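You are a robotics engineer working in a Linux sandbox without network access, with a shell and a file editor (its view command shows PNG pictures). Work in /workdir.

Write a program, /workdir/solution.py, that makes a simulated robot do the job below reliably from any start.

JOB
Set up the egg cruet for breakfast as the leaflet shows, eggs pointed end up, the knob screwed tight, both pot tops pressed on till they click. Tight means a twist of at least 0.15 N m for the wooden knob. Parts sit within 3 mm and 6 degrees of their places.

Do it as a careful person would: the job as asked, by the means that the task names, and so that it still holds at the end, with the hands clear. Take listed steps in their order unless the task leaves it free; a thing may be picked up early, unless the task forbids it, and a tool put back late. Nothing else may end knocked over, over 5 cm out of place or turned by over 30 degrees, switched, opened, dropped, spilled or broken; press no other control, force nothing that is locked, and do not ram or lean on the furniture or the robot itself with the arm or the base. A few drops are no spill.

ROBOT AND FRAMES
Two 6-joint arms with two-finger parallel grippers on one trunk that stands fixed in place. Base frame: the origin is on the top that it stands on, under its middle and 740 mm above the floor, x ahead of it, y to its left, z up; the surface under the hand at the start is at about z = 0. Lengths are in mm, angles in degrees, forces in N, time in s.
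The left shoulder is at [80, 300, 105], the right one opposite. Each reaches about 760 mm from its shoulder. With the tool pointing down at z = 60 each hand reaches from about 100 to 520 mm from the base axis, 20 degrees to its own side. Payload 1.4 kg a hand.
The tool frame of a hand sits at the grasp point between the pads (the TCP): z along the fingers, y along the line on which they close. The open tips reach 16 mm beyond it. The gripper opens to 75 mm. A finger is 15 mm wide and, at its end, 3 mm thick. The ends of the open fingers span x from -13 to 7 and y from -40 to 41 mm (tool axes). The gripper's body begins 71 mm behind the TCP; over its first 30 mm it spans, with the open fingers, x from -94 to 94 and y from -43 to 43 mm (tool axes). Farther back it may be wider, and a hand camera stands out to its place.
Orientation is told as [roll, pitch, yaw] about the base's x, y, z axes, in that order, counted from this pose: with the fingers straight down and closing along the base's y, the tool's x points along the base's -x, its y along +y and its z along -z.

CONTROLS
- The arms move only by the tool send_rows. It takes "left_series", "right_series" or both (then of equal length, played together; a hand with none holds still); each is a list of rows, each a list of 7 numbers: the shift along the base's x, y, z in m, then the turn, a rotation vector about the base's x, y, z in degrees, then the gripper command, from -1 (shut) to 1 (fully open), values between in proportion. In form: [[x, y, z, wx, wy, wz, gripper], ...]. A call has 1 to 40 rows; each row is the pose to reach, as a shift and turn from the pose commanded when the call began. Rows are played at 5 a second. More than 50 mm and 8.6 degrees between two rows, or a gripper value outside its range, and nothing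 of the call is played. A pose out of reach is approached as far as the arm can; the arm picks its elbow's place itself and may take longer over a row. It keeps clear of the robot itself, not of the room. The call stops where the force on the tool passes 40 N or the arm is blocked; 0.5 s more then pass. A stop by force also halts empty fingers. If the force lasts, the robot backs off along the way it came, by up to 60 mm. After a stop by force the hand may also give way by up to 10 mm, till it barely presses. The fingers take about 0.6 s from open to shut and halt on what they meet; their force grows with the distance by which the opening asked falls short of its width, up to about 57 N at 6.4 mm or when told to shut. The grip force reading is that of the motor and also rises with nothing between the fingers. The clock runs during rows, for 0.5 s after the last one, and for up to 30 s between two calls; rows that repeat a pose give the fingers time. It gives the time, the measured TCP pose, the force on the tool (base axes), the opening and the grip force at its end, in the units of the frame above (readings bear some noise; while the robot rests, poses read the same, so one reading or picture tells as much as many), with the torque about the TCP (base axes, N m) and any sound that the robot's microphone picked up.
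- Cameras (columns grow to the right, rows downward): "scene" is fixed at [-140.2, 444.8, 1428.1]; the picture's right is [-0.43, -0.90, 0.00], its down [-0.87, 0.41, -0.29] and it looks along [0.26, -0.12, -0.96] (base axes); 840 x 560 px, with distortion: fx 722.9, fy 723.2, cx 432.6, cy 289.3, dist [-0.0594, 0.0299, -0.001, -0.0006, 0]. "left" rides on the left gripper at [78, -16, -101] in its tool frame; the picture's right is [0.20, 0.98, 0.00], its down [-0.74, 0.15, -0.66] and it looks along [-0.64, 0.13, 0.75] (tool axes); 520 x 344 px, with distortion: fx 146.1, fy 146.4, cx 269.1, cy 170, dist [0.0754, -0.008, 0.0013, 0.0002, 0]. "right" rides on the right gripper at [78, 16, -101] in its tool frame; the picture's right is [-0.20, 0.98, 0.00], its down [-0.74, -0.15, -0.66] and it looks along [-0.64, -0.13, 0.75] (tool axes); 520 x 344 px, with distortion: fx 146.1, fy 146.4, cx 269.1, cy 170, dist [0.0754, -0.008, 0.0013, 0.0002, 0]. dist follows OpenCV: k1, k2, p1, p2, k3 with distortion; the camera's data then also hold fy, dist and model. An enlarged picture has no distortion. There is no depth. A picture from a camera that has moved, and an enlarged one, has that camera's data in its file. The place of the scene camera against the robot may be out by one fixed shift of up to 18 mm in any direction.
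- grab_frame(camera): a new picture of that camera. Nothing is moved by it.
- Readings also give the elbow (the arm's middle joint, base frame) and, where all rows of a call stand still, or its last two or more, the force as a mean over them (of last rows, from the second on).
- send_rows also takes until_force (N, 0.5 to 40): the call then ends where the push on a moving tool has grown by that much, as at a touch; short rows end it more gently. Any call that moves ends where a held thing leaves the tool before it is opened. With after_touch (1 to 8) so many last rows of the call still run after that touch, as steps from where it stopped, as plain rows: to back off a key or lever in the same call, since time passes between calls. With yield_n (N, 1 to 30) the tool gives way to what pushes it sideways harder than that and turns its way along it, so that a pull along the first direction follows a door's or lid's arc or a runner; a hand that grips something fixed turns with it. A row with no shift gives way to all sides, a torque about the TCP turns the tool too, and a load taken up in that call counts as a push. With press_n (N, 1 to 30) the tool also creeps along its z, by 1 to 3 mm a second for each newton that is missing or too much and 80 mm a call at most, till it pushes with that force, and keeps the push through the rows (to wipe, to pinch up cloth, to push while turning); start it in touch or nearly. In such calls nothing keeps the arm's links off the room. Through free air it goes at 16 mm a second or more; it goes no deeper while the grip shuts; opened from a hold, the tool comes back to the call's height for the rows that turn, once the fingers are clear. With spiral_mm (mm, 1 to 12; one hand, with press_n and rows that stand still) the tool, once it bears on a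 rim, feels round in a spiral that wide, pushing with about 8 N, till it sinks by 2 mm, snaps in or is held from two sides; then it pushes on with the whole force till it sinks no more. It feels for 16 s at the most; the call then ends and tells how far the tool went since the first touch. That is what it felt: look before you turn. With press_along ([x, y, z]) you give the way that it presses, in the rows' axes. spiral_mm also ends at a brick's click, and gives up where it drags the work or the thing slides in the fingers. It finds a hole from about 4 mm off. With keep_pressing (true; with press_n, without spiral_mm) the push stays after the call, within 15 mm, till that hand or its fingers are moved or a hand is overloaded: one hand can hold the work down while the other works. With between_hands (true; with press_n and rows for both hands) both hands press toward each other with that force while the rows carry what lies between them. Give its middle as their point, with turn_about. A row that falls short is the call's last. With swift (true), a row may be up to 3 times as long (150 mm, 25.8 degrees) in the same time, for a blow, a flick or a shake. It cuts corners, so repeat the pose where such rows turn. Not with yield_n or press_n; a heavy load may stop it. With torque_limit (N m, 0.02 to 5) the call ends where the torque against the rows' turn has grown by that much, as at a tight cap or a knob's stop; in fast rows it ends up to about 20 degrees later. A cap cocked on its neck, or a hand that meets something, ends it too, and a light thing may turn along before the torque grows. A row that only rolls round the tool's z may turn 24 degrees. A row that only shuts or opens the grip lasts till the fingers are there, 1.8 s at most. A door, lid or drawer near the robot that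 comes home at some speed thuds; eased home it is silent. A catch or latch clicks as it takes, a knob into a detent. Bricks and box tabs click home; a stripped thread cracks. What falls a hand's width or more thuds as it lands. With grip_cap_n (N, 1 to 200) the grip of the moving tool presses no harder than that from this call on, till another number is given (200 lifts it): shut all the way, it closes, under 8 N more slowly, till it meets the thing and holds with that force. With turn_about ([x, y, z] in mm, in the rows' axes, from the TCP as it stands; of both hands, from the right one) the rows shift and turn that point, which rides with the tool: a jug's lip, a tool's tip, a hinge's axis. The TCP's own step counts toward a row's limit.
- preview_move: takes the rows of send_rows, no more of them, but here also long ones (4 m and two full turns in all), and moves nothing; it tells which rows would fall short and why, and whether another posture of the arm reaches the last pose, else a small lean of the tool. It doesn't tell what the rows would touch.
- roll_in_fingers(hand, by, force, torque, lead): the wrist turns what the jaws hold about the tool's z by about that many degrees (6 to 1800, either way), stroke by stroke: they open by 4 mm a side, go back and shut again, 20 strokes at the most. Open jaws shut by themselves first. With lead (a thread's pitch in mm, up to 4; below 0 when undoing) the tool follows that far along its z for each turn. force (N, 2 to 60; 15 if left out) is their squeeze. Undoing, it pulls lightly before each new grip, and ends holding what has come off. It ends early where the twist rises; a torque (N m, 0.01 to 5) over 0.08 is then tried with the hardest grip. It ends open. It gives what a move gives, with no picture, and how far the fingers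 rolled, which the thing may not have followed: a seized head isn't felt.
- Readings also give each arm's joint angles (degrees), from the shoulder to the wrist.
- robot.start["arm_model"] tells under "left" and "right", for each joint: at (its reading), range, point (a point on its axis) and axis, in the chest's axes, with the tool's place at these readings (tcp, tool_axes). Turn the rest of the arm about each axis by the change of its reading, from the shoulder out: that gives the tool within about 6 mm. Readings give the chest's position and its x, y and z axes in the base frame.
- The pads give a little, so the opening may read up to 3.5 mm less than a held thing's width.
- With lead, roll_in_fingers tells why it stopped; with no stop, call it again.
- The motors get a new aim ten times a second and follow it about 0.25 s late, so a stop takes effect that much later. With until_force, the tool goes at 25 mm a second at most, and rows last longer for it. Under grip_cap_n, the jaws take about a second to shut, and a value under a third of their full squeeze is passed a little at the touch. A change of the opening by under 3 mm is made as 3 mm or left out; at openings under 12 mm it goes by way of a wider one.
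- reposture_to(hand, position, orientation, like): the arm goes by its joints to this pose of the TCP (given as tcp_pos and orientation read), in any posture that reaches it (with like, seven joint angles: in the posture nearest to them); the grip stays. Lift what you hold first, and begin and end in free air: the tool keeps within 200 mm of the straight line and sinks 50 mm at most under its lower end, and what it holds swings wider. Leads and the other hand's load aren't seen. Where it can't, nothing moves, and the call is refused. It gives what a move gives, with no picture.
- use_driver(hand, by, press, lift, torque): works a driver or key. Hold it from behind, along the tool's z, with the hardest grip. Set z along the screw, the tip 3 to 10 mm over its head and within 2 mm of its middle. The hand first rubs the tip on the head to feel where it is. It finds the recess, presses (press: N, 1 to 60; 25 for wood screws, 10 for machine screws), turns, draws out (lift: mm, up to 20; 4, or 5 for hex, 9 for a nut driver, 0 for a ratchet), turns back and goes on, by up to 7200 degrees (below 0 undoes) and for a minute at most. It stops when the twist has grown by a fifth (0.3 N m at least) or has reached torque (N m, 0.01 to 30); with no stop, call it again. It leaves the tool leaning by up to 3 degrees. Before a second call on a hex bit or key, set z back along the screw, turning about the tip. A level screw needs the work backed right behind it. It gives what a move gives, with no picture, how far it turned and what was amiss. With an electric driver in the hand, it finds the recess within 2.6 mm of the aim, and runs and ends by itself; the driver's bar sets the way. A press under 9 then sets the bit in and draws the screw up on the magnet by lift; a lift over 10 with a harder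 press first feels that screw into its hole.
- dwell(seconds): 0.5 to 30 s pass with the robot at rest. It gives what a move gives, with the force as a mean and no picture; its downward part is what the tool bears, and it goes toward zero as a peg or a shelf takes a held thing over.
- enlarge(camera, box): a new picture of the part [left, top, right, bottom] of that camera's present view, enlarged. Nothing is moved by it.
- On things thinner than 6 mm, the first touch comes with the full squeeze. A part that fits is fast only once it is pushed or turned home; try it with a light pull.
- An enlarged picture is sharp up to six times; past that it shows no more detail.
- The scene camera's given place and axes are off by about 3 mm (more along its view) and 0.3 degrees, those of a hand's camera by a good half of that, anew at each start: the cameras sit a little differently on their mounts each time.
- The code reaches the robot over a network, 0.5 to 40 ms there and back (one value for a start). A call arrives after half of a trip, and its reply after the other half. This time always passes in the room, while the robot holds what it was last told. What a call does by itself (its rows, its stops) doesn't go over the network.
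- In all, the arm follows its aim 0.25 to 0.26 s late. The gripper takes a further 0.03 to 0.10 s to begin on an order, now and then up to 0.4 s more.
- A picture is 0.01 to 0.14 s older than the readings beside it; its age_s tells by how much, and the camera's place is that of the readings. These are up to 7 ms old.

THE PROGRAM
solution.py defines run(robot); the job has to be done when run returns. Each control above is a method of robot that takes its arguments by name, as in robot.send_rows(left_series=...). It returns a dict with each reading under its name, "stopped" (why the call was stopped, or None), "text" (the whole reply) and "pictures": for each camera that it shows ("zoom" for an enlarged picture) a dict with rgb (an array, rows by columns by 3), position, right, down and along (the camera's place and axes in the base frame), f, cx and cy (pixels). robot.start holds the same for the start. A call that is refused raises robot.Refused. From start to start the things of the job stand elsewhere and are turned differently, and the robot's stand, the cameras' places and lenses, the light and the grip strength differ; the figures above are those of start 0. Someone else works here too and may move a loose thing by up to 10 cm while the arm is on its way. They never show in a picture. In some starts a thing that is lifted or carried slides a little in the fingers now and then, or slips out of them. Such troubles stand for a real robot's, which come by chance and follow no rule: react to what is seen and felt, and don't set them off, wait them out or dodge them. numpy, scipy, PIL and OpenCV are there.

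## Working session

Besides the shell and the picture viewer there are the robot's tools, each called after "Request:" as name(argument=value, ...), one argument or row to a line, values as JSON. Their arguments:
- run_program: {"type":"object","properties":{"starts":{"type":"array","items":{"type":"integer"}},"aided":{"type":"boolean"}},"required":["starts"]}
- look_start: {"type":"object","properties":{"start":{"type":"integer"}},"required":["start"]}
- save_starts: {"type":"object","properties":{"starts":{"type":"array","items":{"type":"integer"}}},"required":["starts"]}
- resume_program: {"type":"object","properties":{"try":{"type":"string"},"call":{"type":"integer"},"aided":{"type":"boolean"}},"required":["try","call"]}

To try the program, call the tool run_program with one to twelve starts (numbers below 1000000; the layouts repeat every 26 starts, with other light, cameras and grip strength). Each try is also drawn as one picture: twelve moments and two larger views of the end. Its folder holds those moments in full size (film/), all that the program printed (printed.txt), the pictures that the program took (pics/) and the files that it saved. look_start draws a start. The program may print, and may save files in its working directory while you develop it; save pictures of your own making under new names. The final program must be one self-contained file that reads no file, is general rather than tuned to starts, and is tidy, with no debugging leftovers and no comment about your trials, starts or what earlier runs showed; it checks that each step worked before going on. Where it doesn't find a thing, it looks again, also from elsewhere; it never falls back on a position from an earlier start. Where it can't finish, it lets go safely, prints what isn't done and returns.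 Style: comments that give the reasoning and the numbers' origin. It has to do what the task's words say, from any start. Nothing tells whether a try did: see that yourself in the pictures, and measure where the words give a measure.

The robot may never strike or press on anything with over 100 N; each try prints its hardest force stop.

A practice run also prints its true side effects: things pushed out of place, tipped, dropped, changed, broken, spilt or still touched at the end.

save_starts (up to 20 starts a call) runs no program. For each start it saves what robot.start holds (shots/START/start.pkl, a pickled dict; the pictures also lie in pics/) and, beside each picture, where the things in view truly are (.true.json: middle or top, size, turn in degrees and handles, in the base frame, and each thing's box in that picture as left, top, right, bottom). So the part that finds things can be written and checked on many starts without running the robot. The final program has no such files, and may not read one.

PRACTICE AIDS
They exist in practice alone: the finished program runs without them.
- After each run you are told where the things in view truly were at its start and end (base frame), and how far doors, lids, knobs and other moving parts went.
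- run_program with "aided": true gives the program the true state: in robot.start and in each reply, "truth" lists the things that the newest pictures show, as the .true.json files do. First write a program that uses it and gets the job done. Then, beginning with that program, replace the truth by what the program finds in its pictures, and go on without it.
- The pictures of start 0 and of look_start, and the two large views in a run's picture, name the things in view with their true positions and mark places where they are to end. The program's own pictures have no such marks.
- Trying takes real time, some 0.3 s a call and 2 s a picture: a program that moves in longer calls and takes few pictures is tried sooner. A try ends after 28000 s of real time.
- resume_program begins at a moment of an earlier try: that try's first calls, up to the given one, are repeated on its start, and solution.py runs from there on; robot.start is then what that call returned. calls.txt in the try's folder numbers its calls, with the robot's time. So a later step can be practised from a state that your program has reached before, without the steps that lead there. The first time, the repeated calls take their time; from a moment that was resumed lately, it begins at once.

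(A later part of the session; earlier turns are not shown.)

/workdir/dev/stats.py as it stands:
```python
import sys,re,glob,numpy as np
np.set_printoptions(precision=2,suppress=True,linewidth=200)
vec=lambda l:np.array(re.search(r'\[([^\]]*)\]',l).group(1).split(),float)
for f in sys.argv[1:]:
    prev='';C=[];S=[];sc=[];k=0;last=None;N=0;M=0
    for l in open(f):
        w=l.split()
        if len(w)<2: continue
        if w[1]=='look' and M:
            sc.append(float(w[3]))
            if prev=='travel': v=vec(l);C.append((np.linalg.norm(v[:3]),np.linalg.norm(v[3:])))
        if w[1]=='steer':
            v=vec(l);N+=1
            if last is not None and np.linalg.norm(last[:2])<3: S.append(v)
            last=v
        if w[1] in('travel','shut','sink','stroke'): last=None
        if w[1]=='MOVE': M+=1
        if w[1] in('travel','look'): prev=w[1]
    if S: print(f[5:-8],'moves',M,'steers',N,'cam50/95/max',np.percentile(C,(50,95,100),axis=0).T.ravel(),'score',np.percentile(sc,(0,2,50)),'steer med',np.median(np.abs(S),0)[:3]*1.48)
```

```bash
cd /workdir && cat src/g_plan.py src/h_scout.py
```

```text
# ---------------------------------------------------------------- choosing grips and ways

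Grip = collections.namedtuple("Grip", "height depth squeeze")
# How high on a part the pads meet it, how far beyond the TCP they do so, and their force in N.
GRIPS = {
    "column": Grip(40.5, 6.0, 25),
    "cup": Grip(43.0, 6.0, 15),
    "egg": Grip(24.3, 10.0, 6),
    "pot": Grip(33.0, 6.0, 20),
    "top": Grip(10.0, 9.5, 30),
    "gallery": Grip(14.5, 10.5, 30),
    "knob": Grip(21.5, 7.0, 15),
    "spoon": Grip(89.7, 5.0, 20),
}
HOVER = 10.0  # how far over a seat's mouth a part is carried
HOP = 8.0  # what setting a part down on the way costs, on the scale of `grip_costs`


def grip_pose(kind, heading, lean):
    return shift(Z, GRIPS[kind].height) @ aim(np.asarray(heading, float), lean) @ frame((1.0, 0, -GRIPS[kind].depth))


def grips_of(kind):
    """Tool poses in the part's frame. Those in one row are the same to the part, by its symmetry."""
    headings = {"gallery": [[0, 90, 180, 270]], "spoon": [[0], [90], [180], [270]]}.get(kind, [range(0, 360, 15)])
    leans = [*range(-45, 56, 5)] + [-135, -120, -105, -90, -75, -60, 65, 75, 90, 105, 120, 135] * (kind != "spoon")
    return np.array([grip_pose(kind, row, lean) for row in headings for lean in leans])


def width_at(kind, grip):
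    return {"column": 23.0, "gallery": 21.1}.get(kind) or size_of(kind)[int(abs(grip[1, 1]) > 0.7)]


def opening_for(kind, grip, spare):
    return min(round(width_at(kind, grip) + 2 * spare), 75)


def rise_for(kind):
    """How far the hand must rise from its grip for the fingertips to pass over the part."""
    return size_of(kind)[2] - GRIPS[kind].height - GRIPS[kind].depth + 26.0


def posture_costs(arm, q):
    spare, room = arm.slack(q), own_room(q)
    return np.where((spare < 2) | (room < 8), np.inf, np.maximum(8 - spare, 0) / 3 + np.maximum(35 - room, 0) / 6)


def drawn_out(arm, seat, slant, height):
    """The motion that draws a part so high out of its seat, leaning toward the arm by `slant` degrees as it comes free."""
    mouth = seat.pose[:3, 3] + seat.depth * Z
    # The wrist needs about a degree of lean for each 5 mm of height.
    lean = np.maximum(slant + (np.asarray(height) - seat.depth) / 5, 0) * (slant > 0)
    return frame(mouth) @ turn(unit(np.cross(mouth - arm.foot[:3, 3], Z)), lean) @ shift(Z, height) @ frame(-mouth)


def best_slant(arm, kind, seat, tools):
    """The slant at which to leave or enter a seat, and its cost. Only the gallery's short, roomy slots allow any."""
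    slants = np.array([0.0, 1.5, 4.0, 6.5] if seat.host.kind == "gallery" else [0.0])
    tops = [drawn_out(arm, seat, slant, max(rise_for(kind), seat.depth + HOVER)) @ tools for slant in slants]
    costs = np.array([posture_costs(arm, arm.joints(top)) + slant ** 2 / 12 for top, slant in zip(tops, slants)])
    return slants[costs.argmin(0)], costs.min(0)


def grip_costs(arm, kind, grips, seat, relief, spare, shunned):
    """How awkward each grip is for a part in this seat: about 1 for a small drawback, infinite if it can't be done."""
    pose, depth = seat.pose, seat.depth
    tools = pose @ grips
    q = arm.joints(tools)
    cost = np.maximum(posture_costs(arm, q), best_slant(arm, kind, seat, tools)[1])
    if kind == "knob" and depth:
        # It must be turned clockwise a little, three headings, before the thread holds it.
        cost[np.isinf([np.roll(cost, k, axis=1) for k in (1, 2, 3)]).any(0)] = np.inf
    # At 15 degrees of lean the camera sees both the foot of a part and the place under it.
    lean = np.degrees(np.arctan2(-tools[..., 2, 0], -tools[..., 2, 2]))
    cost += np.abs(lean - 15) ** 1.5 / 150 + (q[..., 5] / 110) ** 2
    # Held by its faces, a spoon shows the camera only its edge.
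    cost += 2.0 * (kind == "spoon") * np.abs(grips[..., 0, 1])
    cost += np.where(np.abs(tools[..., 2, 1]) > 0.2, np.inf, 100 * tools[..., 2, 1] ** 2)
    for hand, tool in shunned:
        cost += 5.0 * (hand == arm.hand) * np.exp(-(change(tool, tools) ** 2).sum(-1) / 30 ** 2)
    for row in np.flatnonzero(np.isfinite(cost).any(1)):
        able = np.isfinite(cost[row])
        hand = hand_points(opening_for(kind, grips[row, 0], spare))
        points = carry(tools[row, able], hand)
        for margin, price in ((2, np.inf), (6, 2.5), (12, 1.0)):
            cost[row, able] += np.where(relief.gap(points, margin).min(-1) < -1.0, price, 0)
        cost[row, able] += np.maximum(14 - relief.gap(points[:, hand[:, 2] < -15], 6).min(-1), 0).clip(0, 14) / 4
        # The robot keeps its hands well away from the mast at the origin; the other arm's shoulder can't be swung aside.
        cost[row, able] += np.maximum(110 - norm(points[..., :2], axis=-1).min(-1), 0) / 10
        cost[row, able] += np.where(norm(points[..., :2] - arm.foot[:2, 3] * (1, -1), axis=-1).min(-1) < 110, np.inf, 0)
        # The camera must see the mouth of the seat from above it, and the part as it is gripped.
        lens = (tools[row, able] @ arm.mount)[:, :3, 3]
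        for eye, mark in ((lens + (depth + 5) * Z, pose[:3, 3] + (depth + 6) * Z), (lens, tools[row, able, :3, 3])):
            sight = mark + np.linspace(0.13, 1, 30)[:, None, None] * (eye - mark)
            cost[row, able] += 1.5 * (relief.gap(sight, 2).min(0) < 0) + 1.0 * (relief.gap(sight, 6).min(0) < 0)
    return cost


Move = collections.namedtuple("Move", "cost thing goal arm grip seat grip_there")


def plan(bench, thing, goal):
    """The first move of the best chain of moves that brings the thing to its goal."""
    relief, grips = Relief([t for t in bench.things if t is not thing] + [bench.stand]), grips_of(thing.kind)

    def costs(seat, spare):
        return np.array([grip_costs(arm, thing.kind, grips, seat, relief, spare, bench.shunned) for arm in bench.arms])

    here = np.full((2,) + grips.shape[:2], np.inf)
    for a, arm in enumerate(bench.arms):
        if arm.held is thing:
            # The grip as it truly is takes the place of the one most like it.
            row, column = np.unravel_index(np.argmin(norm(rotvec(grips @ arm.in_hand), axis=-1)), grips.shape[:2])
            grips[row], here[a, row] = grips[row] @ inv(arm.in_hand @ grips[row, column]), 0.0
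    if np.isinf(here).all():
        here = costs(bench.perch(thing), 8.0)
    seats, there = [goal], costs(goal, 6.0)[None]
    if (here.min(-1) + there.min(-1)).min() > HOP + 1:
        seats += bench.relays(thing, relief)
        there = np.array([there[0]] + [costs(s, 8.0) for s in seats[1:]])
    best = there.min(-1)
    links = (best[:, None] + best).min((2, 3)) + HOP
    to_go = np.where(np.arange(len(seats)) == 0, 0.0, np.inf)
    for _ in range(3):
        to_go = np.minimum(to_go, (links + to_go).min(1))
    total = here.min(-1) + best + to_go[:, None, None]
    s, a, row = np.unravel_index(np.argmin(total), total.shape)
    return Move(total.min(), thing, goal, bench.arms[a], grips[row, here[a, row].argmin()], seats[s], grips[row, there[s, a, row].argmin()])


def posture(swing, reach=250.0, height=220.0, heading=0.0, lean=25.0):
    return joints_for(turn(Z, swing) @ frame((reach, 0, height)) @ aim(heading, lean))


def way_to(bench, arm, goal):
    """Corners of the shortest clear way to the joint angles `goal`, through poses above and around both ends."""
    relief = Relief([t for t in bench.things if t is not arm.held] + [bench.stand])
    other = bench.other(arm).body(bench.other(arm).q)
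    points = np.r_[hand_points(round(arm.width)), carry(arm.in_hand, arm.held.skin(4.0)) if arm.held else hand_points(round(arm.jaws))[:80]]

    def around(q):
        tool, (ahead, across, _) = arm.tool_at(q), rot(q[0] * Z).T
        shifts = grid((0, -70), (0, -60, 60), (0, 25, 60, 105, 160))[1:] @ [ahead, across, Z]
        # A hand that leans farther reaches higher.
        tries = arm.joints(frame(tool[:3, 3] + shifts[:, None], rot(np.outer((0, -12, -25, -45), across)) @ tool[:3, :3]))
        return [row[able][0] for row, able in zip(tries, arm.slack(tries) > 1) if able.any()] + [posture(q[0], height=270.0, lean=30.0)]

    nodes = np.array([arm.q, goal] + around(arm.q) + around(goal))
    # The ends may be tight; what counts is that the way from them, and straight over them, is no tighter.
    ends = carry(arm.tool_at(nodes[:2]), points)
    leeway = {margin: np.minimum(relief.gap(ends, margin + 2) - 1, least) for margin, least in ((0, 4.0), (6, 2.0))}

    def toll(a, b):
        q, at = rows_along(nodes[[a, b]], 0.25), [k for k in (a, b) if k < 2]
        swept = carry(arm.tool_at(q), points)
        over = np.abs(swept - ends[:, None])[..., :2].max(-1) < 4
        over[at] = True
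        if (any((relief.gap(swept, margin) < np.where(over, least[:, None], 4.0).min(0)).any() for margin, least in leeway.items())
                or own_room(q).min() < (own_room(nodes[:2]) - 2)[at].min(initial=25.0) or other.distance(swept[::3, ::5]).min() < 25):
            return np.inf
        return 1.0 * (relief.gap(swept, 12).min(1) < 6).sum() + 0.35 * (relief.gap(swept, 24).min(1) < 18).sum()

    lengths, weighed = np.abs(nodes[:, None] - nodes).max(-1) / 60 + 0.3, set()
    while True:
        total, before = dijkstra(lengths, indices=0, return_predecessors=True)
        if np.isinf(total[1]):
            raise Trouble(f"no clear way for the {arm.hand} hand")
        route = [1]
        while route[0]:
            route.insert(0, before[route[0]])
        legs = set(zip(route, route[1:])) - weighed
        if not legs:
            return nodes[route]
        for leg in legs:
            lengths[leg] += toll(*leg)
        weighed |= legs
# ---------------------------------------------------------------- moving about and looking around

class Scout(Bench):
    def travel(self, arm, goal):
        corners = way_to(self, arm, goal)
        say("travel", arm.hand, len(corners), goal.round())  #DEV
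        arrived = arm.play(rows_along(corners, 0.7 if arm.held else 1.0))
        arm.rest = np.eye(4)
        if not arrived:
            raise Trouble(f"the {arm.hand} hand was stopped on its way: {arm.reply['stopped']}")
        if np.abs(arm.q - goal).max() > 6:
            raise Trouble(f"the {arm.hand} hand did not get where it was sent")

    def park(self, arm):
        goal = posture(55.0 * SIDE[arm.hand])
        if np.abs(arm.q - goal).max() > 10:
            self.travel(arm, goal)

    def calibrate(self, arm):
        """Looks at the known things from four unlike postures, which tells most of the arm's errors."""
        offsets = np.array([t.p for t in self.things if t.kind != "leaflet"] + [(330, 0, 0)]) - arm.foot[:3, 3]
        x, y, _ = np.exp(-norm(offsets, axis=1) / 120) @ offsets
        swing, fingers = np.clip(np.degrees(np.arctan2(y, x)), -45, 45), False
        for by, reach, heading, lean in ((0, 260, 0, 20), (-15, 280, 50, 35), (15, 330, -50, 35), (0, 380, 0, 25)):
            self.travel(arm, posture(swing + by, reach, 190.0, heading, lean))
            fingers = fingers or self.find_fingers(arm)
            try:
                self.look(arm)
            except Lost:
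                continue
        say("errors", fingers, arm.errors)  #DEV

    def scene_views(self):
        """Pictures of the whole table from the scene camera, with the arms swung aside one way and then another."""
        screens = [self.stand] + self.all("leaflet")
        whole = Picture(self.robot.start["pictures"]["scene"], self.eye)
        views, cells = [], TABLE[whole.shows(TABLE + 15 * Z, screens)]
        for _ in range(3):
            parks = {}
            for arm in self.arms:
                choices = [posture(swing * SIDE[arm.hand]) for swing in range(-35, 126, 20)]
                parks[arm] = min(choices, key=lambda q: arm.body(q).hides(cells + 15 * Z, self.eye.p) @ (1 + 2 * (cells[:, 0] > 180)))
            bodies = [arm.body(q) for arm, q in parks.items()]
            corners = cells[:, None] + grid((-15, 15), (-15, 15), 15)
            seen = whole.shows(corners.reshape(-1, 3), bodies).reshape(-1, 4).all(1)
            if seen.sum() < 12:
                break
            for arm, q in parks.items():
                self.travel(arm, q)
            views.append(self.view("scene", self.picture("scene", self.eye), cells[seen], [self.stand] + bodies))
            cells = cells[~seen]
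        return views

    def in_range(self, picture, screens):
        """Which table cells a hand camera shows well enough to search them."""
        inside = picture.holds(picture.project(TABLE + 20 * Z), 25)
        return inside & picture.shows(TABLE + 20 * Z, screens) & (norm(TABLE - picture.camera.p, axis=1) < 420)

    def hand_view(self, arm, cells):
        (wide,), screens = self.look(arm)
        cells = TABLE[cells & self.in_range(wide, screens)]
        return [self.view(arm.hand, wide, cells, screens)] if len(cells) else []

    def sweep(self, hope):
        """Searches with the hand cameras, first where `hope`, a weight for each table cell, is greatest."""
        stations, shows = [], []
        for arm, swing, reach, heading in itertools.product(self.arms, range(-45, 116, 20), (220, 330), (0, -65, 65)):
            q = posture(swing * SIDE[arm.hand], reach, 175.0, heading, 15.0)
            picture = Picture(self.robot.start["pictures"][arm.hand], Thing("camera", arm.tool_at(q) @ arm.mount))
            hand = Thing("hand", arm.tool_at(q), solids=hand_solids(arm.width), margin=8.0)
            if np.isfinite(posture_costs(arm, q)):
                stations.append((arm, q))
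                shows.append(self.in_range(picture, [hand, self.stand] + self.things))
        shows, times = np.array(shows), np.zeros(len(TABLE))
        for round_ in range(14):
            if not self.missing:
                break
            best = np.argmax(shows @ (hope * 0.1 ** times))
            arm, q = stations[best]
            self.park(self.other(arm))
            self.travel(arm, q)
            self.recognise(self.hand_view(arm, times < 3), anyhow=round_ > 5)
            times += shows[best]
            shows[best] = False

    def survey(self, nearby=None):
        """Finds what is missing: with the camera of a hand that is `nearby`, then the scene camera, then both hands'."""
        self.robot.state(self, "bring", "survey")  #DEV
        if nearby and self.missing:
            self.recognise(self.hand_view(nearby, cKDTree([t.p for t in self.missing]).query(TABLE)[0] < 150))
            if not self.missing:
                return
        views = self.scene_views()
        loose = [t for t in self.things if not t.seat and all(arm.held is not t for arm in self.arms)]
        for view in views[:1] if loose else []:
            self.eye.doubt = np.array([10.0, 10.0, 10.0, 0.4, 0.4, 0.4])
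            fit([p for p, _ in view.tiles], loose, view.screens + self.things, [self.eye], (10, 7, 5, 3, 2))
            say("recheck", *[f'{t.name}{t.score:.2f}' for t in loose])  #DEV
            for thing in loose:
                if thing.count > 30 and thing.score < 0.2 and thing.kind != "leaflet":
                    self.lose(thing)
        self.recognise(views)
        say("missing", [t.name for t in self.missing], np.round(self.ring_shades, 1))  #DEV
        if not self.arms[0].sightings:
            for arm in self.arms:
                self.park(self.other(arm))
                self.calibrate(arm)
            # The scene camera set the frame that everything is known in; the arms tell where the robot stands in it.
            self.stand.pose = frame(np.mean([arm.errors[:3] for arm in self.arms], axis=0) * (1, 1, 0))
        if self.missing:
            searched = cKDTree(np.vstack([(0, 0, 0)] + [cells for view in views for _, cells in view.tiles]))
            unseen = (searched.query(TABLE)[0] > 1) | np.any([t.hides(TABLE + 20 * Z, self.eye.p) for t in self.things], axis=0)
            landmarks = [t.p for t in self.all("tray")] + [pose[:3, 3] for _, pose in self.vacated[-1:]] + [(330, 0, 0)]
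            self.sweep((0.15 + unseen) * np.exp(-(cKDTree(landmarks).query(TABLE)[0] / 300) ** 2))
        self.robot.state(self, "bring", "surveyed")  #DEV
        if self.missing:
            raise Lost("found no " + ", ".join(t.name for t in self.missing))
```

```bash
cd /workdir && cat src/i_job.py; cat dev/m_full.py 2>/dev/null || cat src/m_full.py; cat dev/rec.py
```

```text
# ---------------------------------------------------------------- the job

class Job(Scout):
    def open_steps(self):
        """What is left to do, in the leaflet's order: the name, the parts not yet in place and their empty seats."""
        for name, seats in self.steps():
            empty = [s for s in seats if all(t.seat != s for t in self.all(name))]
            if empty or (name == "knob" and not self.tight):
                yield name, [t for t in self.all(name) if t.seat not in seats], empty

    def free_spots(self, relief, radius):
        """A dozen places, far apart, with room around them. The table surely reaches between the trays and the arms."""
        known = [t.world(grid(*extent(t.kind).T)) for t in self.all("tray") + self.all("base")]
        outline = Hull(np.vstack(known + [grid((60, 130), (-300, 300), (0, 10))]))
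        cells = self.floor(TABLE[(outline.distance(TABLE + 5 * Z) < 0) & (TABLE[:, 0] > 130)])
        cells = cells[(relief.gap(cells, round(radius)) > -1.5) & (cells[:, 2] < PLATE)]
        spots = sorted(cells, key=lambda c: norm(c - (230, 0, 0)))[:1]
        while 0 < len(spots) < min(14, len(cells)):
            spots.append(cells[np.argmax(cKDTree(spots).query(cells)[0])])
        return spots

    def relays(self, thing, relief):
        """Where a part may wait while the hand takes a new grip or the other hand takes over."""
        kind = thing.kind
        yaws = {"egg": (), "spoon": (), "gallery": (0.0, 45.0)}.get(kind, (0.0,))
        poses = [frame(spot) @ turn(Z, yaw) for yaw in yaws for spot in self.free_spots(relief, size_of(kind)[0] / 2 + 16)]
        if tilt_of(thing.pose) > 30 and kind in ROUND:
            # The wrist can't stand a part up from every side, so it may first have to be laid another way round.
            poses += [frame(spot) @ turn(Z, 45.0 * k) @ resting(kind, LYING[kind][0])
                      for spot in self.free_spots(relief, size_of(kind)[2] / 2 + 22)[:6] for k in range(8)]
        return [Seat(self.table, pose) for pose in poses] + self.racks(thing)

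    def steer(self, arm, target, detail, within):
        """Looks and corrects till the held part, or else the tool, is at target().

        Each correction lands only within half a millimetre or so; after several, a little more must do.
        """
        for attempt in range(8):
            self.look(arm, detail())
            self.check(arm)
            offset = arm.in_hand if arm.held else np.eye(4)
            miss = change(target(), arm.tool @ offset)
            say("  steer", miss)  #DEV
            if max(norm(miss[:2]), abs(miss[2]) / 2.5, norm(miss[3:]) / 2) < within + 0.2 * attempt:
                return
            arm.settle(target() @ inv(offset))
        raise Trouble(f"the {arm.hand} hand does not come to its mark")

    def check(self, arm):
        if arm.held and (arm.width < 1.0 or (arm.held.count > 30 and arm.held.score < 0.3)):
            raise Trouble(f"the {arm.held.name} has slipped")
        if self.missing:
            raise Lost(f"the {self.missing[0].name} is not where it was")

    def pick(self, move):
        arm, thing, grip, kind = move.arm, move.thing, move.grip, move.thing.kind

        def detail():
            return carry(arm.tool @ arm.in_hand if arm.held else thing.pose, thing.skin(4.0))

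        self.park(self.other(arm))
        arm.jaws = opening_for(kind, grip, 8.0)
        self.travel(arm, arm.joints(shift(Z, rise_for(kind)) @ thing.pose @ grip))
        thing.doubt = np.maximum(thing.doubt, resting_doubt(thing, 1.5))
        self.steer(arm, lambda: shift(Z, rise_for(kind)) @ thing.pose @ grip, detail, 3.5)
        arm.settle(shift(Z, 0.5) @ thing.pose @ grip)
        self.steer(arm, lambda: shift(Z, 0.5) @ thing.pose @ grip, detail, 0.8 if kind == "egg" else 1.0)
        say("  thing", thing.name, thing.score, thing.count, thing.p)  #DEV
        arm.set_jaws(0.0, grip_cap_n=GRIPS[kind].squeeze)
        say("  shut", arm.width, arm.reply[arm.hand + "_gripper_force"], change(thing.pose @ grip, arm.tool), arm.force)  #DEV
        if not max(width_at(kind, grip) - 7, 0.9) < arm.width < width_at(kind, grip) + 3:
            raise Trouble(f"the fingers did not close on the {thing.name}")
        seat, thing.seat = self.perch(thing), None
        arm.held, arm.in_hand, arm.album = thing, inv(arm.tool) @ thing.pose, []
        heights = np.linspace(0, seat.depth + HOVER + 2, int(seat.depth / 7) + 4)[1:]
        arm.play(arm.joints(drawn_out(arm, seat, best_slant(arm, kind, seat, thing.pose @ grip)[0], heights) @ arm.tool))
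        if kind == "spoon":
            # Loosely held it could follow its hole; now its long handle must not lever it round.
            arm.set_jaws(0.0, grip_cap_n=45)
        self.look(arm, detail())
        self.check(arm)
        say("  lifted", arm.width, "tilt", tilt_of(thing.pose), arm.force)  #DEV

    def place(self, move):
        arm, thing, seat, kind = move.arm, move.thing, move.seat, move.thing.kind
        spin = yaw_of(move.grip_there @ arm.in_hand)
        spin = spin if kind in ROUND else 90.0 * round(spin / 90.0)
        points, slant = thing.skin(4.0), best_slant(arm, kind, seat, seat.pose @ turn(Z, spin) @ inv(arm.in_hand))[0]

        def goal(height=0.0):
            return drawn_out(arm, seat, slant, height) @ seat.pose @ turn(Z, spin)

        def hover(height):
            if tilt_of(move.grip_there @ arm.in_hand) > 8:
                raise Trouble(f"the {thing.name} has turned in the fingers")
            return goal(seat.depth + height)

        def detail():
            return np.r_[carry(arm.tool @ arm.in_hand, points), carry(goal(max(seat.depth - 20, -5)), points[points[:, 2] < 12])]

        self.park(self.other(arm))
        self.travel(arm, arm.joints(hover(HOVER) @ inv(arm.in_hand)))
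        # An egg is let go just over its seat, so that the fingertips stay off the rim; the others stop on a catch or thread.
        short = {"egg": 3.0, "top": 1.5, "knob": 6.0}.get(kind, 0.0) * (seat is move.goal)
        for _ in range(3):
            self.steer(arm, lambda: hover(HOVER), detail, 7.0)
            arm.settle(hover(4.5) @ inv(arm.in_hand))
            self.steer(arm, lambda: hover(4.0), detail, 0.7 if seat.depth else 1.5)
            self.robot.state(self, "bring", "hovering")  #DEV
            arm.heard = ""
            if self.sink(arm, lambda height: goal(short + height), seat.depth - short):
                break
            self.look(arm, detail())
            if thing.p[2] < goal(short + 2.0)[2, 3]:
                break
            arm.rise(goal(seat.depth + HOVER + 2)[2, 3] - thing.p[2])
            arm.album = []
        else:
            raise Trouble(f"the {thing.name} does not go in")
        if seat is move.goal and kind == "top":
            self.snap(arm)
        if seat is move.goal and kind == "knob":
            self.twist(arm, 100.0, 8.0)
        arm.set_jaws(arm.width + 13.0)
        thing.pose = shift(Z, short if kind == "knob" else 0.0) @ seat.pose @ turn(Z, 0.0 if kind in ROUND else spin)
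        arm.held, thing.seat = None, seat if seat.depth else None
        arm.rise(rise_for(kind), 8.0)
        self.inspect(arm, thing)

    def sink(self, arm, way, depth):
        """Lowers the held part along way(height) to its end, pressing with a few newtons at most. Says if it got there."""
        def height():
            return (arm.tool @ arm.in_hand - way(0.0))[2, 3]

        aimed, patience, shaken = height(), 2.5 + 2.5 * arm.give(), not depth
        while height() > 0.7:
            if height() - aimed < patience:
                step = min(height() + 1.5, 7.0 if height() > depth - 6 else 4.0 if height() - aimed > 4 else 18.0)
                # While the part is still free, the step takes the last correction along.
                arm.line(way(height() - step) @ (inv(arm.in_hand) if aimed > depth else inv(way(height())) @ arm.tool), 4.0)
                aimed -= step
            elif shaken or height() < 2.0:
                break
            else:
                # Caught on a rim: small widening circles let it find the opening.
                angles = np.arange(1, 19) * np.pi / 3
                circles = np.c_[np.cos(angles), np.sin(angles), 0 * angles] * (1.0 + angles[:, None] / 7)
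                arm.play(arm.joints(frame(np.r_[circles, np.zeros((1, 3))]) @ arm.tool))
                shaken = True
            say("  sink", aimed, height(), arm.force, "SHAKEN" * (shaken and depth > 0))  #DEV
        reached = height() < 2.0
        if height() - aimed > 4.0:
            arm.rise(height() - aimed - 3.0)
        return reached

    def snap(self, arm):
        """Presses a top harder and harder till it clicks; a catch takes up to 25 N, and the robot stops at 40."""
        arm.set_jaws(0.0, grip_cap_n=50)
        load = 0.0
        while load < 36 and not arm.clicked:
            arm.bear(4.0)
            load += 4.0
            say("  press", load, arm.tool[:3, 3], arm.force)  #DEV
        if load and not arm.reply["stopped"]:
            arm.bear(-load)

    def inspect(self, arm, thing):
        """Measures how a part that was just let go sits. If it is askew, it counts as loose again."""
        expected = inv(thing.root.pose) @ thing.pose if thing.seat else thing.pose
        thing.doubt = np.array([1.5, 1.5, 1.5, 2, 2, 0 if thing.kind in ROUND else 3])
        pictures, screens = self.look(arm, thing.world(thing.skin(4.0)))
        self.check(arm)
        if thing.score < 0.45:
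            thing.doubt = np.array([4, 4, 4, 6, 6, 0 if thing.kind in ROUND else 8.0])
            hunt(pictures, thing, screens + self.things)
        expected = thing.root.pose @ expected if thing.seat else expected
        off, slant = middle_of(thing.kind, thing.pose) - middle_of(thing.kind, expected), tilt_of(thing.pose)
        say("  PLACED", thing.name, thing.score, thing.count, off, slant, yaw_of(inv(expected) @ thing.pose))  #DEV
        thing.doubt = resting_doubt(thing, 1.0)
        unsnapped = thing.kind == "top" and thing.seat and not arm.clicked and off[2] > 0.5
        if thing.seat and thing.count > 30 and (norm(off) > 3.0 or slant > 6.0 or unsnapped):
            thing.seat = Seat(thing.seat.host, inv(thing.seat.host.pose) @ thing.pose, thing.seat.depth)
            raise Trouble(f"the {thing.name} does not sit right")
        thing.pose = frame(off * (1, 1, 0)) @ expected

    def twist(self, arm, most, stride):
        """Turns the gripped knob clockwise about the rod, as far as the arm can. Returns the angle and whether it stalled.

        The torque reading wanders by 0.1 N m while the knob runs free, so twice the 0.15 N m asked for is the limit.
        """
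        start, axis, angles = arm.tool, frame(self.one("base").p), stride * np.arange(1, min(int(most / stride), 20) + 1)
        q = arm.joints(shift(Z, -angles / 360) @ axis @ turn(Z, -angles) @ inv(axis) @ start)
        free = arm.play(q[np.cumprod(arm.slack(q) > 2) > 0], torque_limit=0.32)
        return -change(start, arm.tool)[5], not free

    def tighten(self):
        """Screws the knob down stroke by stroke. Its height, 1 mm less for each turn, shows whether it follows."""
        knob, base = self.one("knob"), self.one("base")

        def hold(arm, lean, headings):
            x, y, _ = base.p - arm.foot[:3, 3]
            return frame(np.r_[base.p[:2], knob.p[2]]) @ grip_pose("knob", np.degrees(np.arctan2(y, x)) + headings, lean)

        def half_stroke(arm, lean):
            able = (posture_costs(arm, arm.joints(hold(arm, lean, np.outer((1, -1), range(4, 81, 4))))) < 1.4).all(0)
            above = arm.joints(shift(Z, rise_for("knob")) @ hold(arm, lean, 0.0))
            return 4.0 * np.cumprod(able).sum() * np.isfinite(posture_costs(arm, above))

        def swing(heading):
            now = wrap(yaw_of(arm.tool) - yaw_of(hold(arm, lean, 0.0)))
            arm.play(arm.joints(hold(arm, lean, np.linspace(now, heading, int(abs(heading - now) / 8) + 2)[1:])))

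        def detail():
            return knob.world(knob.skin(4.0))

        arm, lean = max(itertools.product(self.arms, range(0, 50, 5)), key=lambda c: half_stroke(*c) - 0.1 * c[1])
        half = half_stroke(arm, lean)
        self.robot.state(self, "bring", "tighten")  #DEV
        say("TIGHTEN", arm.hand, lean, half)  #DEV
        self.busy = (arm, hold(arm, lean, 0.0))
        self.park(self.other(arm))
        arm.jaws = 42.0
        self.travel(arm, arm.joints(shift(Z, rise_for("knob")) @ hold(arm, lean, 0.0)))
        self.steer(arm, lambda: shift(Z, rise_for("knob")) @ hold(arm, lean, 0.0), detail, 3.5)
        arm.settle(hold(arm, lean, 0.0))
        record, turned, stalled = [], 0.0, False
        while not self.tight:
            swing(half)
            knob.doubt = np.array([0.5, 0.5, 1.5, 0, 0, 0])
            self.steer(arm, lambda: hold(arm, lean, half), detail, 1.8)
            home = knob.p[2] < KNOB_HOME + 1.0
            record.append((turned, knob.p[2]))
            earlier = [height for angle, height in record if angle < turned - 500]
            stuck = len(record) > 70 or (earlier and earlier[-1] - knob.p[2] < 0.5)
            if stuck and not home:
                raise Trouble("the knob does not go down")
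            # At 40 N the pads slip at about 0.5 N m: far more than is asked for, too little to strip the thread.
            arm.set_jaws(0.0, grip_cap_n=40)
            arm.bear(2.0)
            proof = stalled and home
            angle, stalled = self.twist(arm, *((45.0, 3.0) if proof else (2 * half, 8.0)))
            say("  stroke", knob.p[2], knob.score, turned, angle, stalled, arm.torque, yaw_of(base.pose))  #DEV
            turned += angle
            self.tight = bool((proof and stalled) or stuck)
            arm.set_jaws(42.0)
        swing(0.0)
        arm.rise(rise_for("knob"), 8.0)

    def bring(self, things, seats):
        """Fills one of the seats: the hardest first, while there is most room, with the part that suits it best."""
        things = [t for t in things if any(arm.held is t for arm in self.arms)] or things
        for arm in self.arms:
            if arm.held and arm.held not in things:
                self.put_down(arm)
        moves = [min((plan(self, thing, seat) for thing in things), key=lambda m: m.cost) for seat in seats]
        move = max(moves, key=lambda m: m.cost if np.isfinite(m.cost) else -1)
        for _ in range(6):
            self.robot.state(self, "bring", move.thing.name)  #DEV
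            say("MOVE", move.thing.name, move.arm.hand, move.cost, move.thing.p.round(), "to", move.seat.pose[:3, 3].round(), "lean", round(np.degrees(np.arctan2(-move.grip[2,0],-move.grip[2,2]))), "yaw", round(yaw_of(move.grip)), "" if move.seat is move.goal else "RELAY")  #DEV
            if np.isinf(move.cost):
                for arm in self.arms:
                    if arm.held:
                        self.put_down(arm)
                raise Trouble(f"no hand can bring the {move.thing.name} to its place")
            if not move.arm.held:
                self.busy = (move.arm, move.thing.pose @ move.grip)
                self.pick(move)
            self.busy = (move.arm, move.seat.pose @ move.grip_there)
            self.place(move)
            if move.seat == move.goal:
                return
            move = plan(self, move.thing, move.goal)
        raise Trouble(f"the {move.thing.name} gets no nearer to its place")

    def put_down(self, arm):
        """Lowers whatever is in the hand onto a free spot till it touches, however it is held, and lets go."""
        thing = arm.held
        spots = self.free_spots(Relief([t for t in self.things if t is not thing] + [self.stand]), 45)
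        x, y, z = min(spots, key=lambda s: abs(norm(s - arm.foot[:3, 3]) - 280), default=(170, 0, 0))
        heading = np.degrees(np.arctan2(y - arm.foot[1, 3], x - arm.foot[0, 3]))
        self.travel(arm, arm.joints(frame((x, y, z + size_of(thing.kind).max() + 25)) @ aim(heading, 10.0)))
        arm.in_hand = np.eye(4)
        self.sink(arm, lambda height: shift(Z, z + 19 + height), 0.0)
        self.let_go(arm)
        raise Lost(f"the {thing.name} had to be put down")

    def let_go(self, arm):
        if arm.held:
            self.lose(arm.held)
        arm.held = None
        if arm.jaws < arm.width + 1 and arm.jaws == 0:
            arm.set_jaws(arm.width + 13.0)
        self.withdraw(arm)

    def withdraw(self, arm):
        """Straight up out of whatever the hand is in, as far as it easily goes."""
        heights = np.arange(0.0, max(190 - arm.tool[2, 3], 1), 10)
        able = np.cumprod(arm.slack(arm.joints(shift(Z, heights) @ arm.tool)) > 1).sum()
        if able > 1:
            arm.rise(heights[able - 1])

    def recover(self, trouble):
        """Gets the hand clear, remembers not to try just the same again, and finds what has gone astray."""
        (arm, tool), self.busy = self.busy, (None, None)
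        if arm:
            self.shunned.append((arm.hand, tool))
            if arm.held and arm.width >= 1.0:
                self.withdraw(arm)
                if arm.held.score < 0.3:
                    self.put_down(arm)
            else:
                self.let_go(arm)
        if self.missing or isinstance(trouble, Lost):
            self.survey(arm)

    def assemble(self):
        for arm in self.arms:
            # The hands start lower than the tallest things, so they first rise where they are.
            arm.play(rows_along([arm.q, posture(arm.q[0], norm(chain(arm.q)[-1][:2, 3]), 200.0)]))
        self.work(Lost())

    def work(self, trouble):
        setbacks = 0
        while setbacks < 8:
            try:
                if trouble:
                    self.recover(trouble)
                trouble = None
                _, things, seats = next(self.open_steps(), (None, None, None))
                if things is None:
                    return
                if seats:
                    self.bring(things, seats)
                else:
                    self.tighten()
                setbacks = max(setbacks - 2, 0)
            except (Trouble, self.robot.Refused) as error:
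                say("TROUBLE", error)  #DEV
                print("Setback:", error)
                trouble, setbacks = error, setbacks + 1

    def finish(self):
        """Leaves both hands empty and clear, and says what is not done."""
        for arm in sorted(self.arms, key=lambda a: a.tool[2, 3]):
            for action in [self.put_down] * bool(arm.held and arm.width >= 1.0) + [self.let_go, self.park]:
                try:
                    action(arm)
                except (Trouble, self.robot.Refused):
                    continue
        undone = [f"{len(seats)} x {name}" if seats else "tightening the knob" for name, _, seats in self.open_steps()]
        print("Not done: " + ", ".join(undone) if undone else "The cruet is set up.")


def run(robot):
    job = Job(robot)
    try:
        job.assemble()
    finally:
        job.finish()
def run(robot):
    import traceback
    robot=Rec(robot);job=Job(robot)
    try:
        if STATE: load_state(job,STATE);job.work(Lost() if job.missing else None)
        else: job.assemble()
        job.finish()
    except Exception: say(traceback.format_exc());print('CRASH')
    robot.state(job,'bring','end');say('cpu',_time.process_time())

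import pickle as _pk, time as _time, base64 as _b64, zlib as _zl
np.set_printoptions(precision=2,suppress=True,linewidth=250)
_say=open('say.txt','w');_REC=[]
def say(*a):
    print(_REC[0]._n-1 if _REC else 0,*[round(float(x),2) if isinstance(x,(float,np.floating)) else x for x in a],file=_say,flush=True)
def _thing(t,T):
    s=t.seat
    return dict(kind=t.kind,name=t.name,pose=t.pose,doubt=t.doubt,extra={k:v for k,v in vars(t).items() if k not in('kind','name','pose','doubt','solids','parent','seat')},
                seat=s and (T.index(s.host) if s.host in T else -1,s.local,s.depth))
def dump_state(b):
    T=b.parts
    return dict(things=[_thing(t,T) for t in T],arms=[dict({k:v for k,v in vars(a).items() if k not in('robot','reply','held','album')},held=T.index(a.held) if a.held else None) for a in b.arms],
                more={k:(('T',v.pose,v.doubt) if isinstance(v,Thing) else v) for k,v in vars(b).items() if k in KEEP})
KEEP=('eye','stand','vacated','shunned','ring_shades','tight')
def load_state(b,S,pose=False):
    b.parts=[Thing(d['kind'],d['pose'],d['doubt'],name=d['name']) for d in S['things']]
    for t,d in zip(b.parts,S['things']):
        vars(t).update(d['extra'])
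        if d['seat']: t.seat=Seat(b.parts[d['seat'][0]] if d['seat'][0]>=0 else b.stand,*d['seat'][1:])
    for a,d in zip(b.arms,S['arms']):
        vars(a).update({k:v for k,v in d.items() if pose or k not in('q','width','force','torque')});a.held=None if d['held'] is None else b.parts[d['held']]
    for k,v in S['more'].items():
        if isinstance(v,tuple) and v[0]=='T': getattr(b,k).pose,getattr(b,k).doubt=v[1:]
        else: setattr(b,k,v)
class Rec:
    """development only: records calls and replies"""
    def __init__(self, robot):
        self._r=robot; self.start=robot.start; self.Refused=robot.Refused; self._f=open('log.pkl','wb'); self._s=open('states.pkl','wb'); self._n=0; self.tag=''
        self._put('start',{},robot.start);_REC.append(self)
        if STATE:
            P={c:self.grab_frame(camera=c) for c in('scene','left','right')};self.start=dict(self.dwell(seconds=.5),pictures={c:r['pictures'][c] for c,r in P.items()})
    def _put(self,name,kw,r):
        d={k:v for k,v in r.items() if k!='pictures'}
        d['pictures']={c:{k:v for k,v in p.items() if k!='rgb'} for c,p in (r.get('pictures') or {}).items()}
        _pk.dump((self._n,name,kw,d,self.tag),self._f); self._f.flush(); self._n+=1
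    def state(self,b,what,*args):
        _pk.dump((self._n-1,what,args,dump_state(b)),self._s);self._s.flush()
    def cands(self,kind,found,n):
        _pk.dump((self._n-1,'cands',(kind,n),[(t.score,t.colour,t.pose.copy()) for t in found]),self._s)
    def fitted(self,pictures,things,screens):
        _pk.dump((self._n-1,'fitted',(len(pictures),pictures[0].camera.pose,screens[0].pose),[(t.kind,t.pose,t.name,t.score,t.count) for t in things]),self._s);self._s.flush()
    def __getattr__(self,name):
        def call(**kw):
            assert self._n<1500,'too long'
            r=getattr(self._r,name)(**kw); self._put(name,kw,r); return r
        return call
```

```bash
cd /workdir && ls runs/023_start6 runs/023_start0; sed -n 1,75p runs/023_start6/say.txt | cut -c1-230; echo ...; awk '$1>=291 && $1<=335' runs/023_start6/say.txt | cut -c1-230
```

```text
runs/023_start0:
log.pkl
pics
printed.txt
say.txt
solution.py
states.pkl

runs/023_start6:
calls.txt
film
film.png
log.pkl
pics
printed.txt
say.txt
solution.py
states.pkl
2 travel left 2 [ 45. -14.  96.  73.  -0.  -0.]
3 travel right 2 [ 35. -14.  96.  73.   0.  -0.]
10 cand base 0.82@250,85/0 0.48@205,731/0 0.43@552,-23/0
10 cand tray 1.15@324,-227/0 0.80@296,347/0 0.52@128,-676/0 0.49@159,-231/0
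10 eye [ 0.   -0.    3.55] [0.61 0.74 0.63]
10 cand leaflet 0.79@501,93/30 0.64@65,381/30 0.59@472,-176/30
10 cand block 0.97@428,-224/0 0.80@-2,-712/0 0.73@156,-713/0
10 cand cup 1.26@300,272/0 1.21@205,273/0
10 cand egg 1.25@395,357/0 1.22@301,358/0 1.15@395,441/0 0.21@161,254/0
10 cand gallery 1.03@325,-154/0 0.27@352,-309/0
10 cand column 0.98@394,271/0 0.35@338,-251/0 0.31@161,234/0
10 cand pot 1.40@340,-247/0 0.98@340,-313/0 0.48@500,-656/0 0.48@352,-684/0
10 cand top 0.87@337,498/0 0.80@235,-314/0 0.61@64,-582/0 0.60@426,-680/0
10 cand knob 0.54@43,-224/90 0.53@425,-121/90 0.49@281,-716/90
10 missing ['cup', 'cup', 'egg', 'knob'] []
10 travel right 2 [-55. -14.  96.  73.  -0.   0.]
11 travel left 2 [ -4. -10.  98.  71.   0.   0.]
14 look left 0.68  cam [-11.14   2.81  -2.88   0.5    2.82   0.45]
14 travel left 2 [-29. -10. 100.  70.  30.  56.]
16 look left 0.71  cam [ 0.8   0.6  -0.88  0.32  0.03 -0.12]
16 travel left 2 [ 20.   1.  91.  68. -29. -54.]
18 look left 0.69  cam [-0.95 -1.39 -0.92 -0.25 -0.13 -0.14]
18 travel left 2 [-4. 12. 77. 66.  0.  0.]
20 look left 0.82  cam [-0.21 -1.63  0.03  0.22  0.06  0.05]
20 errors True [ 1.14 -0.21  0.94 -0.06 -0.24  0.02  0.1   0.21  0.69  2.28  0.41  0.03  0.04 -0.17 -0.02 -0.03 -0.05  0.01]
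20 travel left 2 [ 55. -14.  96.  73.   0.  -0.]
21 travel right 2 [ 18. -10.  98.  71.  -0.  -0.]
24 look right 0.64  cam [-11.37  -1.19  -3.83  -0.14   3.42   1.36]
24 travel right 2 [ -8. -10. 100.  70.  30.  56.]
26 look right 0.59  cam [ 1.41 -0.38 -0.04  0.2  -0.59  0.25]
26 travel right 2 [ 42.   1.  91.  68. -29. -54.]
28 look right 0.70  cam [ 1.23 -2.42 -0.84 -0.12  0.11 -0.28]
28 travel right 2 [18. 12. 77. 66. -0. -0.]
30 look right 0.76  cam [-0.79  1.33  0.78 -0.1   0.01  0.21]
30 errors True [ 2.45 -0.66  1.06 -0.12 -0.1  -0.06 -0.25  0.09  0.77  2.46  1.65  1.4   0.07  0.09 -0.04  0.04  0.02 -0.01]
30 travel right 2 [-55. -14.  96.  73.  -0.   0.]
31 travel left 2 [-45.  10.  82.  73.  -0.   0.]
33 look left 0.71  cam [-0.07  0.19 -1.86  0.52 -0.4  -0.19]
39 cand egg 0.48@198,-191/0 0.24@414,-91/0
39 cand knob 1.26@225,-162/0 0.80@224,-149/90 0.67@444,-111/90
39 travel left 2 [ 55. -12. 103.  83. -14. -64.]
41 look left 0.65  cam [-1.16  0.66 -0.66 -0.31 -0.01  0.02] nest0.28/16
48 cand cup 1.22@175,362/0 1.21@205,443/0
48 cand egg 1.37@301,443/0 0.47@371,467/0 0.37@163,470/0 0.28@326,388/0 0.23@167,262/0 0.17@192,399/0
48 MOVE column left 0.04 [395. 272.   4.] to [255.  91.  14.] lean 15 yaw 0 
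48 travel left 3 [-5.  9. 96. 57.  1.  5.]
51 look left 0.75  cam [ 1.22  0.57 -0.9  -0.13  0.11  0.09] gold0.02/13
52   second look gold 0.03 64.0
52 LOST gold [335.12 496.86   0.  ] 0.03 64.0
52 TROUBLE the gold is not where it was
54 look left 0.76  cam [-0.07 -1.73  1.04 -0.03  0.05 -0.23]
55 cand top 0.43@400,409/90 0.40@410,425/90 0.36@307,470/90 0.34@375,444/90
55 travel left 2 [ 45. -14.  96.  73.  -0.  -0.]
56 travel right 2 [ 35. -14.  96.  73.   0.  -0.]
63 recheck base0.76 tray0.90 tray0.80 leaflet0.65 block0.71 cup0.77 cup0.76 cup0.86 cup0.74 gallery0.57 column0.65 salt0.88 pepper0.66 silver0.50 knob0.00 nest0.80 nest0.77 nest0.78 nest0.77
63 cand top 0.93@313,-697/90 0.86@284,-739/90 0.84@430,-658/90 0.78@494,708/90
63 missing [] [-1.1]
63 MOVE column left 0.38 [396. 271.   4.] to [255.  90.  14.] lean 15 yaw -60 
63 travel right 2 [-55. -14.  96.  73.  -0.   0.]
64 travel left 3 [ -5.  11.  94.  64. -13. -55.]
67 look left 0.70  cam [-0.58  0.79  0.27  0.04 -0.21  0.18] salt0.34/20
67   steer [-0.75  1.01  2.76  0.2  -0.58  0.66]
70 look left 0.72  cam [ 0.2  -0.04  0.12  0.   -0.15 -0.03]
70   steer [ 1.17 -0.71  0.8  -0.15 -0.57 -0.24]
73 look left 0.73  cam [ 0.06 -0.14  0.18 -0.04 -0.03 -0.01] salt0.35/20
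73   steer [-0.19 -0.52  0.05 -0.08  0.24 -0.17]
73   thing column 0.72 484.0 [394.64 272.24   4.  ]
74   shut 22.8 20.8 [-0.5  -0.42 -1.91 -0.04  0.37 -0.1 ] [-3.2  0.9  0.1]
77 look left 0.72  cam [-0.52 -1.03 -0.51  0.06  0.04 -0.16]
77   held 0.34 0.74  [ 0.21 -0.64 -0.46 -0.11  0.01 -0.  ] 22.8
77   lifted 22.8 tilt 0.86 [-3.  -0.4 -4.4]
77 travel left 4 [-46.   0.  90.  73.  -7. -22.]
81 look left 0.70  cam [ 0.81  0.18 -0.42  0.23 -0.22 -0.2 ]
81   held 0.72 0.72  [-0.03 -0.01  0.06  0.04  0.07 -0.  ] 22.8
81   steer [ 3.47  0.19  5.73 -0.5  -0.63 -0.14]
...
291 look right 0.68  cam [ 0.03 -0.11 -0.15 -0.01 -0.13 -0.07]
291   PLACED pepper 0.69 213.0 [ 1.24  1.18 -0.82] 1.19 0.01
291 MOVE silver right 10.51 [ 312. -697.   16.] to [158.  80.  60.] lean -40 yaw 180 
291 travel right 4 [-57.  11. 122.  -7.  -5.  -3.]
295 look right 0.08 BARE cam [ 0.26  1.21  1.54 -0.12 -0.1   0.08] silver0.08/149
296   second look silver 0.27 134.0
296 LOST silver [ 306.54 -708.65   16.  ] 0.27 134.0
296 TROUBLE the silver is not where it was
298 look right 0.00 BARE cam [ 0.  0.  0.  0. -0.  0.]
299 cand top 0.60@423,-720/0 0.57@413,-727/90 0.53@381,-712/0 0.53@381,-709/90
299 travel left 2 [ 45. -14.  96.  73.  -0.  -0.]
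300 travel right 2 [ 35. -14.  96.  73.   0.  -0.]
308 recheck base0.76 tray0.91 tray0.65 leaflet0.80 block0.82 gallery0.66 gold0.53 knob0.00 nest0.80 nest0.77 nest0.77 nest0.74
308 cand top 0.92@313,-697/90 0.87@284,-739/90 0.83@430,-658/90 0.82@562,-602/90
308 missing [] [-1.1 -0.9 -0.9 -0.9 -0.9 -0.9 -0.9 -0.9 -0.9 -0.9 -0.7 -0.9 -0.9 -0.9 -1.  -1.2 -1.2]
308 MOVE silver right 15.2 [ 313. -697.   16.] to [247. -41.  16.] lean -75 yaw 180 RELAY
308 travel right 3 [-57.  38.  70.  54.  -3.  -4.]
312 look right 0.02 BARE cam [ 0.12  0.28  0.62 -0.03 -0.03  0.  ] silver0.02/134
313   second look silver 0.26 113.0
313 LOST silver [ 326.53 -707.93   16.  ] 0.26 113.0
313 TROUBLE the silver is not where it was
315 look right 0.00 BARE cam [ 0.  0.  0. -0. -0.  0.]
317 cand top 0.70@459,-657/90 0.65@456,-732/90 0.65@373,-683/90 0.63@405,-724/90
317 travel left 2 [ 45. -14.  96.  73.  -0.  -0.]
318 travel right 2 [ 35. -14.  96.  73.   0.  -0.]
326 recheck base0.76 tray0.92 tray0.66 leaflet0.78 block0.81 gallery0.66 gold0.53 knob0.00 nest0.80 nest0.76 nest0.78 nest0.75
326 cand top 0.94@312,-697/90 0.85@551,-609/90 0.84@434,-656/90 0.83@284,-739/90
326 missing [] [-1.1 -0.9 -0.9 -0.9 -0.9 -0.9 -0.9 -0.9 -0.9 -0.9 -0.7 -0.9 -0.9 -0.9 -1.  -1.2 -1.2]
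326 MOVE silver right 16.73 [ 312. -697.   16.] to [158.  80.  60.] lean -40 yaw 180 
326 travel left 2 [ 55. -14.  96.  73.   0.  -0.]
327 travel right 3 [-57.  12. 121.  -7.  -5.  -3.]
331 look right 0.18 BARE cam [-0.65 -0.57 -0.75  0.06  0.09 -0.09] silver0.18/155
332   second look silver 0.25 146.0
332 LOST silver [ 300.21 -700.67   16.  ] 0.25 146.0
332 TROUBLE the silver is not where it was
334 look right 0.00 BARE cam [-0.  0.  0.  0.  0.  0.]
335 cand top 0.63@422,-691/0 0.57@417,-719/0 0.57@372,-717/90 0.56@338,-710/90
335 travel left 2 [ 45. -14.  96.  73.  -0.  -0.]
```

```bash
cd /workdir && tail -22 runs/023_start11/say.txt | cut -c1-230; export OMP_NUM_THREADS=1; python dev/stats.py runs/023*/say.txt; cat dev/sh.py; cat dev/lib.py | head -80
```

```text
503   sink -0.41 1.34 [0.4 0.3 1.2] 
504   sink -3.25 1.14 [ 1.4 -0.4  4.9] 
505   sink -5.89 0.94 [1.8 0.7 6.7] 
506   sink -8.33 0.83 [ 2.5 -1.5 10.3] 
511 look left 0.57  cam [-0.59 -0.5  -0.22  0.01 -0.17 -0.13]
511   PLACED egg 0.7 146.0 [-0.25 -0.64 -0.13] 1.48 0.0
511 Traceback (most recent call last):
  File "solution.py", line 1910, in run
    else: job.assemble()
          ~~~~~~~~~~~~^^
  File "solution.py", line 1814, in assemble
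    self.work(Lost())
    ~~~~~~~~~^^^^^^^^
  File "solution.py", line 1827, in work
    self.bring(things, seats)
    ~~~~~~~~~~^^^^^^^^^^^^^^^
  File "solution.py", line 1749, in bring
    moves = [min((plan(self, thing, seat) for thing in things), key=lambda m: m.cost) for seat in seats]
             ~~~^^^^^^^^^^^^^^^^^^^^^^^^^^^^^^^^^^^^^^^^^^^^^^^^^^^^^^^^^^^^^^^^^^^^^
ValueError: min() iterable argument is empty

511 cpu 174.43
023_start11 moves 13 steers 81 cam50/95/max [1.65 3.52 4.5  0.39 0.68 0.73] score [0.36 0.52 0.57] steer med [0.87 0.77 0.89]
023_start6 moves 17 steers 43 cam50/95/max [1.02 3.56 4.06 0.31 0.48 0.52] score [0.   0.   0.68] steer med [0.78 0.64 0.89]
023_start8 moves 23 steers 234 cam50/95/max [1.35 4.28 5.5  0.34 0.76 1.01] score [0.46 0.55 0.67] steer med [0.98 0.93 1.54]
# sh.py RUN cols scale [w|z|r] call call ...: pictures of looks with the fitted model (w wide, z zoom, r raw zoom)
exec(open('/workdir/dev/lib.py').read())
def states(run):
    f=open(rundir(run)+'/states.pkl','rb');S=[]
    while True:
        try: S.append(pickle.load(f))
        except Exception: return S
if __name__=='__main__':
    run=sys.argv[1];L,P=load(run);F={s[0]:s for s in states(run) if s[1]=='fitted'};ims=[];lab=[];mode='z'
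    for a in sys.argv[4:]:
        if not a.isdigit(): mode=a;continue
        n,_,(k,cam,hand),T=F[min(x for x in F if x>=int(a))];c=Thing('camera',cam);T=[Thing(t[0],t[1]) for t in T]
        ps=[p for p in P.values() if p['call']<=n][-k:];p=ps[0] if mode in'wW' else ps[-1];pic=Picture(p,c)
        h=Thing('hand',hand,solids=hand_solids(p['read'][p['cam']+'_width']),margin=.5)
        ims.append(((pic.rgb[:,:,::-1]/255)**.75*255).astype(np.uint8) if mode in'rW' else overlay(pic,T,[h],sp=4,gamma=.75,col=(0,255,0)));lab.append(str(n))
    out(ims,int(sys.argv[2]),float(sys.argv[3]),lab)
import sys,glob,json,time;sys.path.insert(0,'/workdir/dev')
for _f in sorted(glob.glob('/workdir/src/*.py')): exec(compile(open(_f).read(),_f,'exec'))
from load import *
def overlay(pic,things,screens=(),scale=1,sp=3,gamma=1,im=None,col=(0,0,255)):
    if im is None: im=cv2.resize(((pic.rgb[:,:,::-1]/255)**gamma*255).astype(np.uint8),None,fx=scale,fy=scale,interpolation=cv2.INTER_CUBIC)
    for u in Edges(pic,things,screens,sp).pixels:
        x,y=np.round((u+.5)*scale-.5).astype(int);im[y,x]=col
        if scale>1.5: im[y:y+2,x:x+2]=col
    return im
def out(ims,cols,scale=1,labels=None): cv2.imwrite('/workdir/dev/v/a.png',mont(ims,cols,scale,labels))
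```

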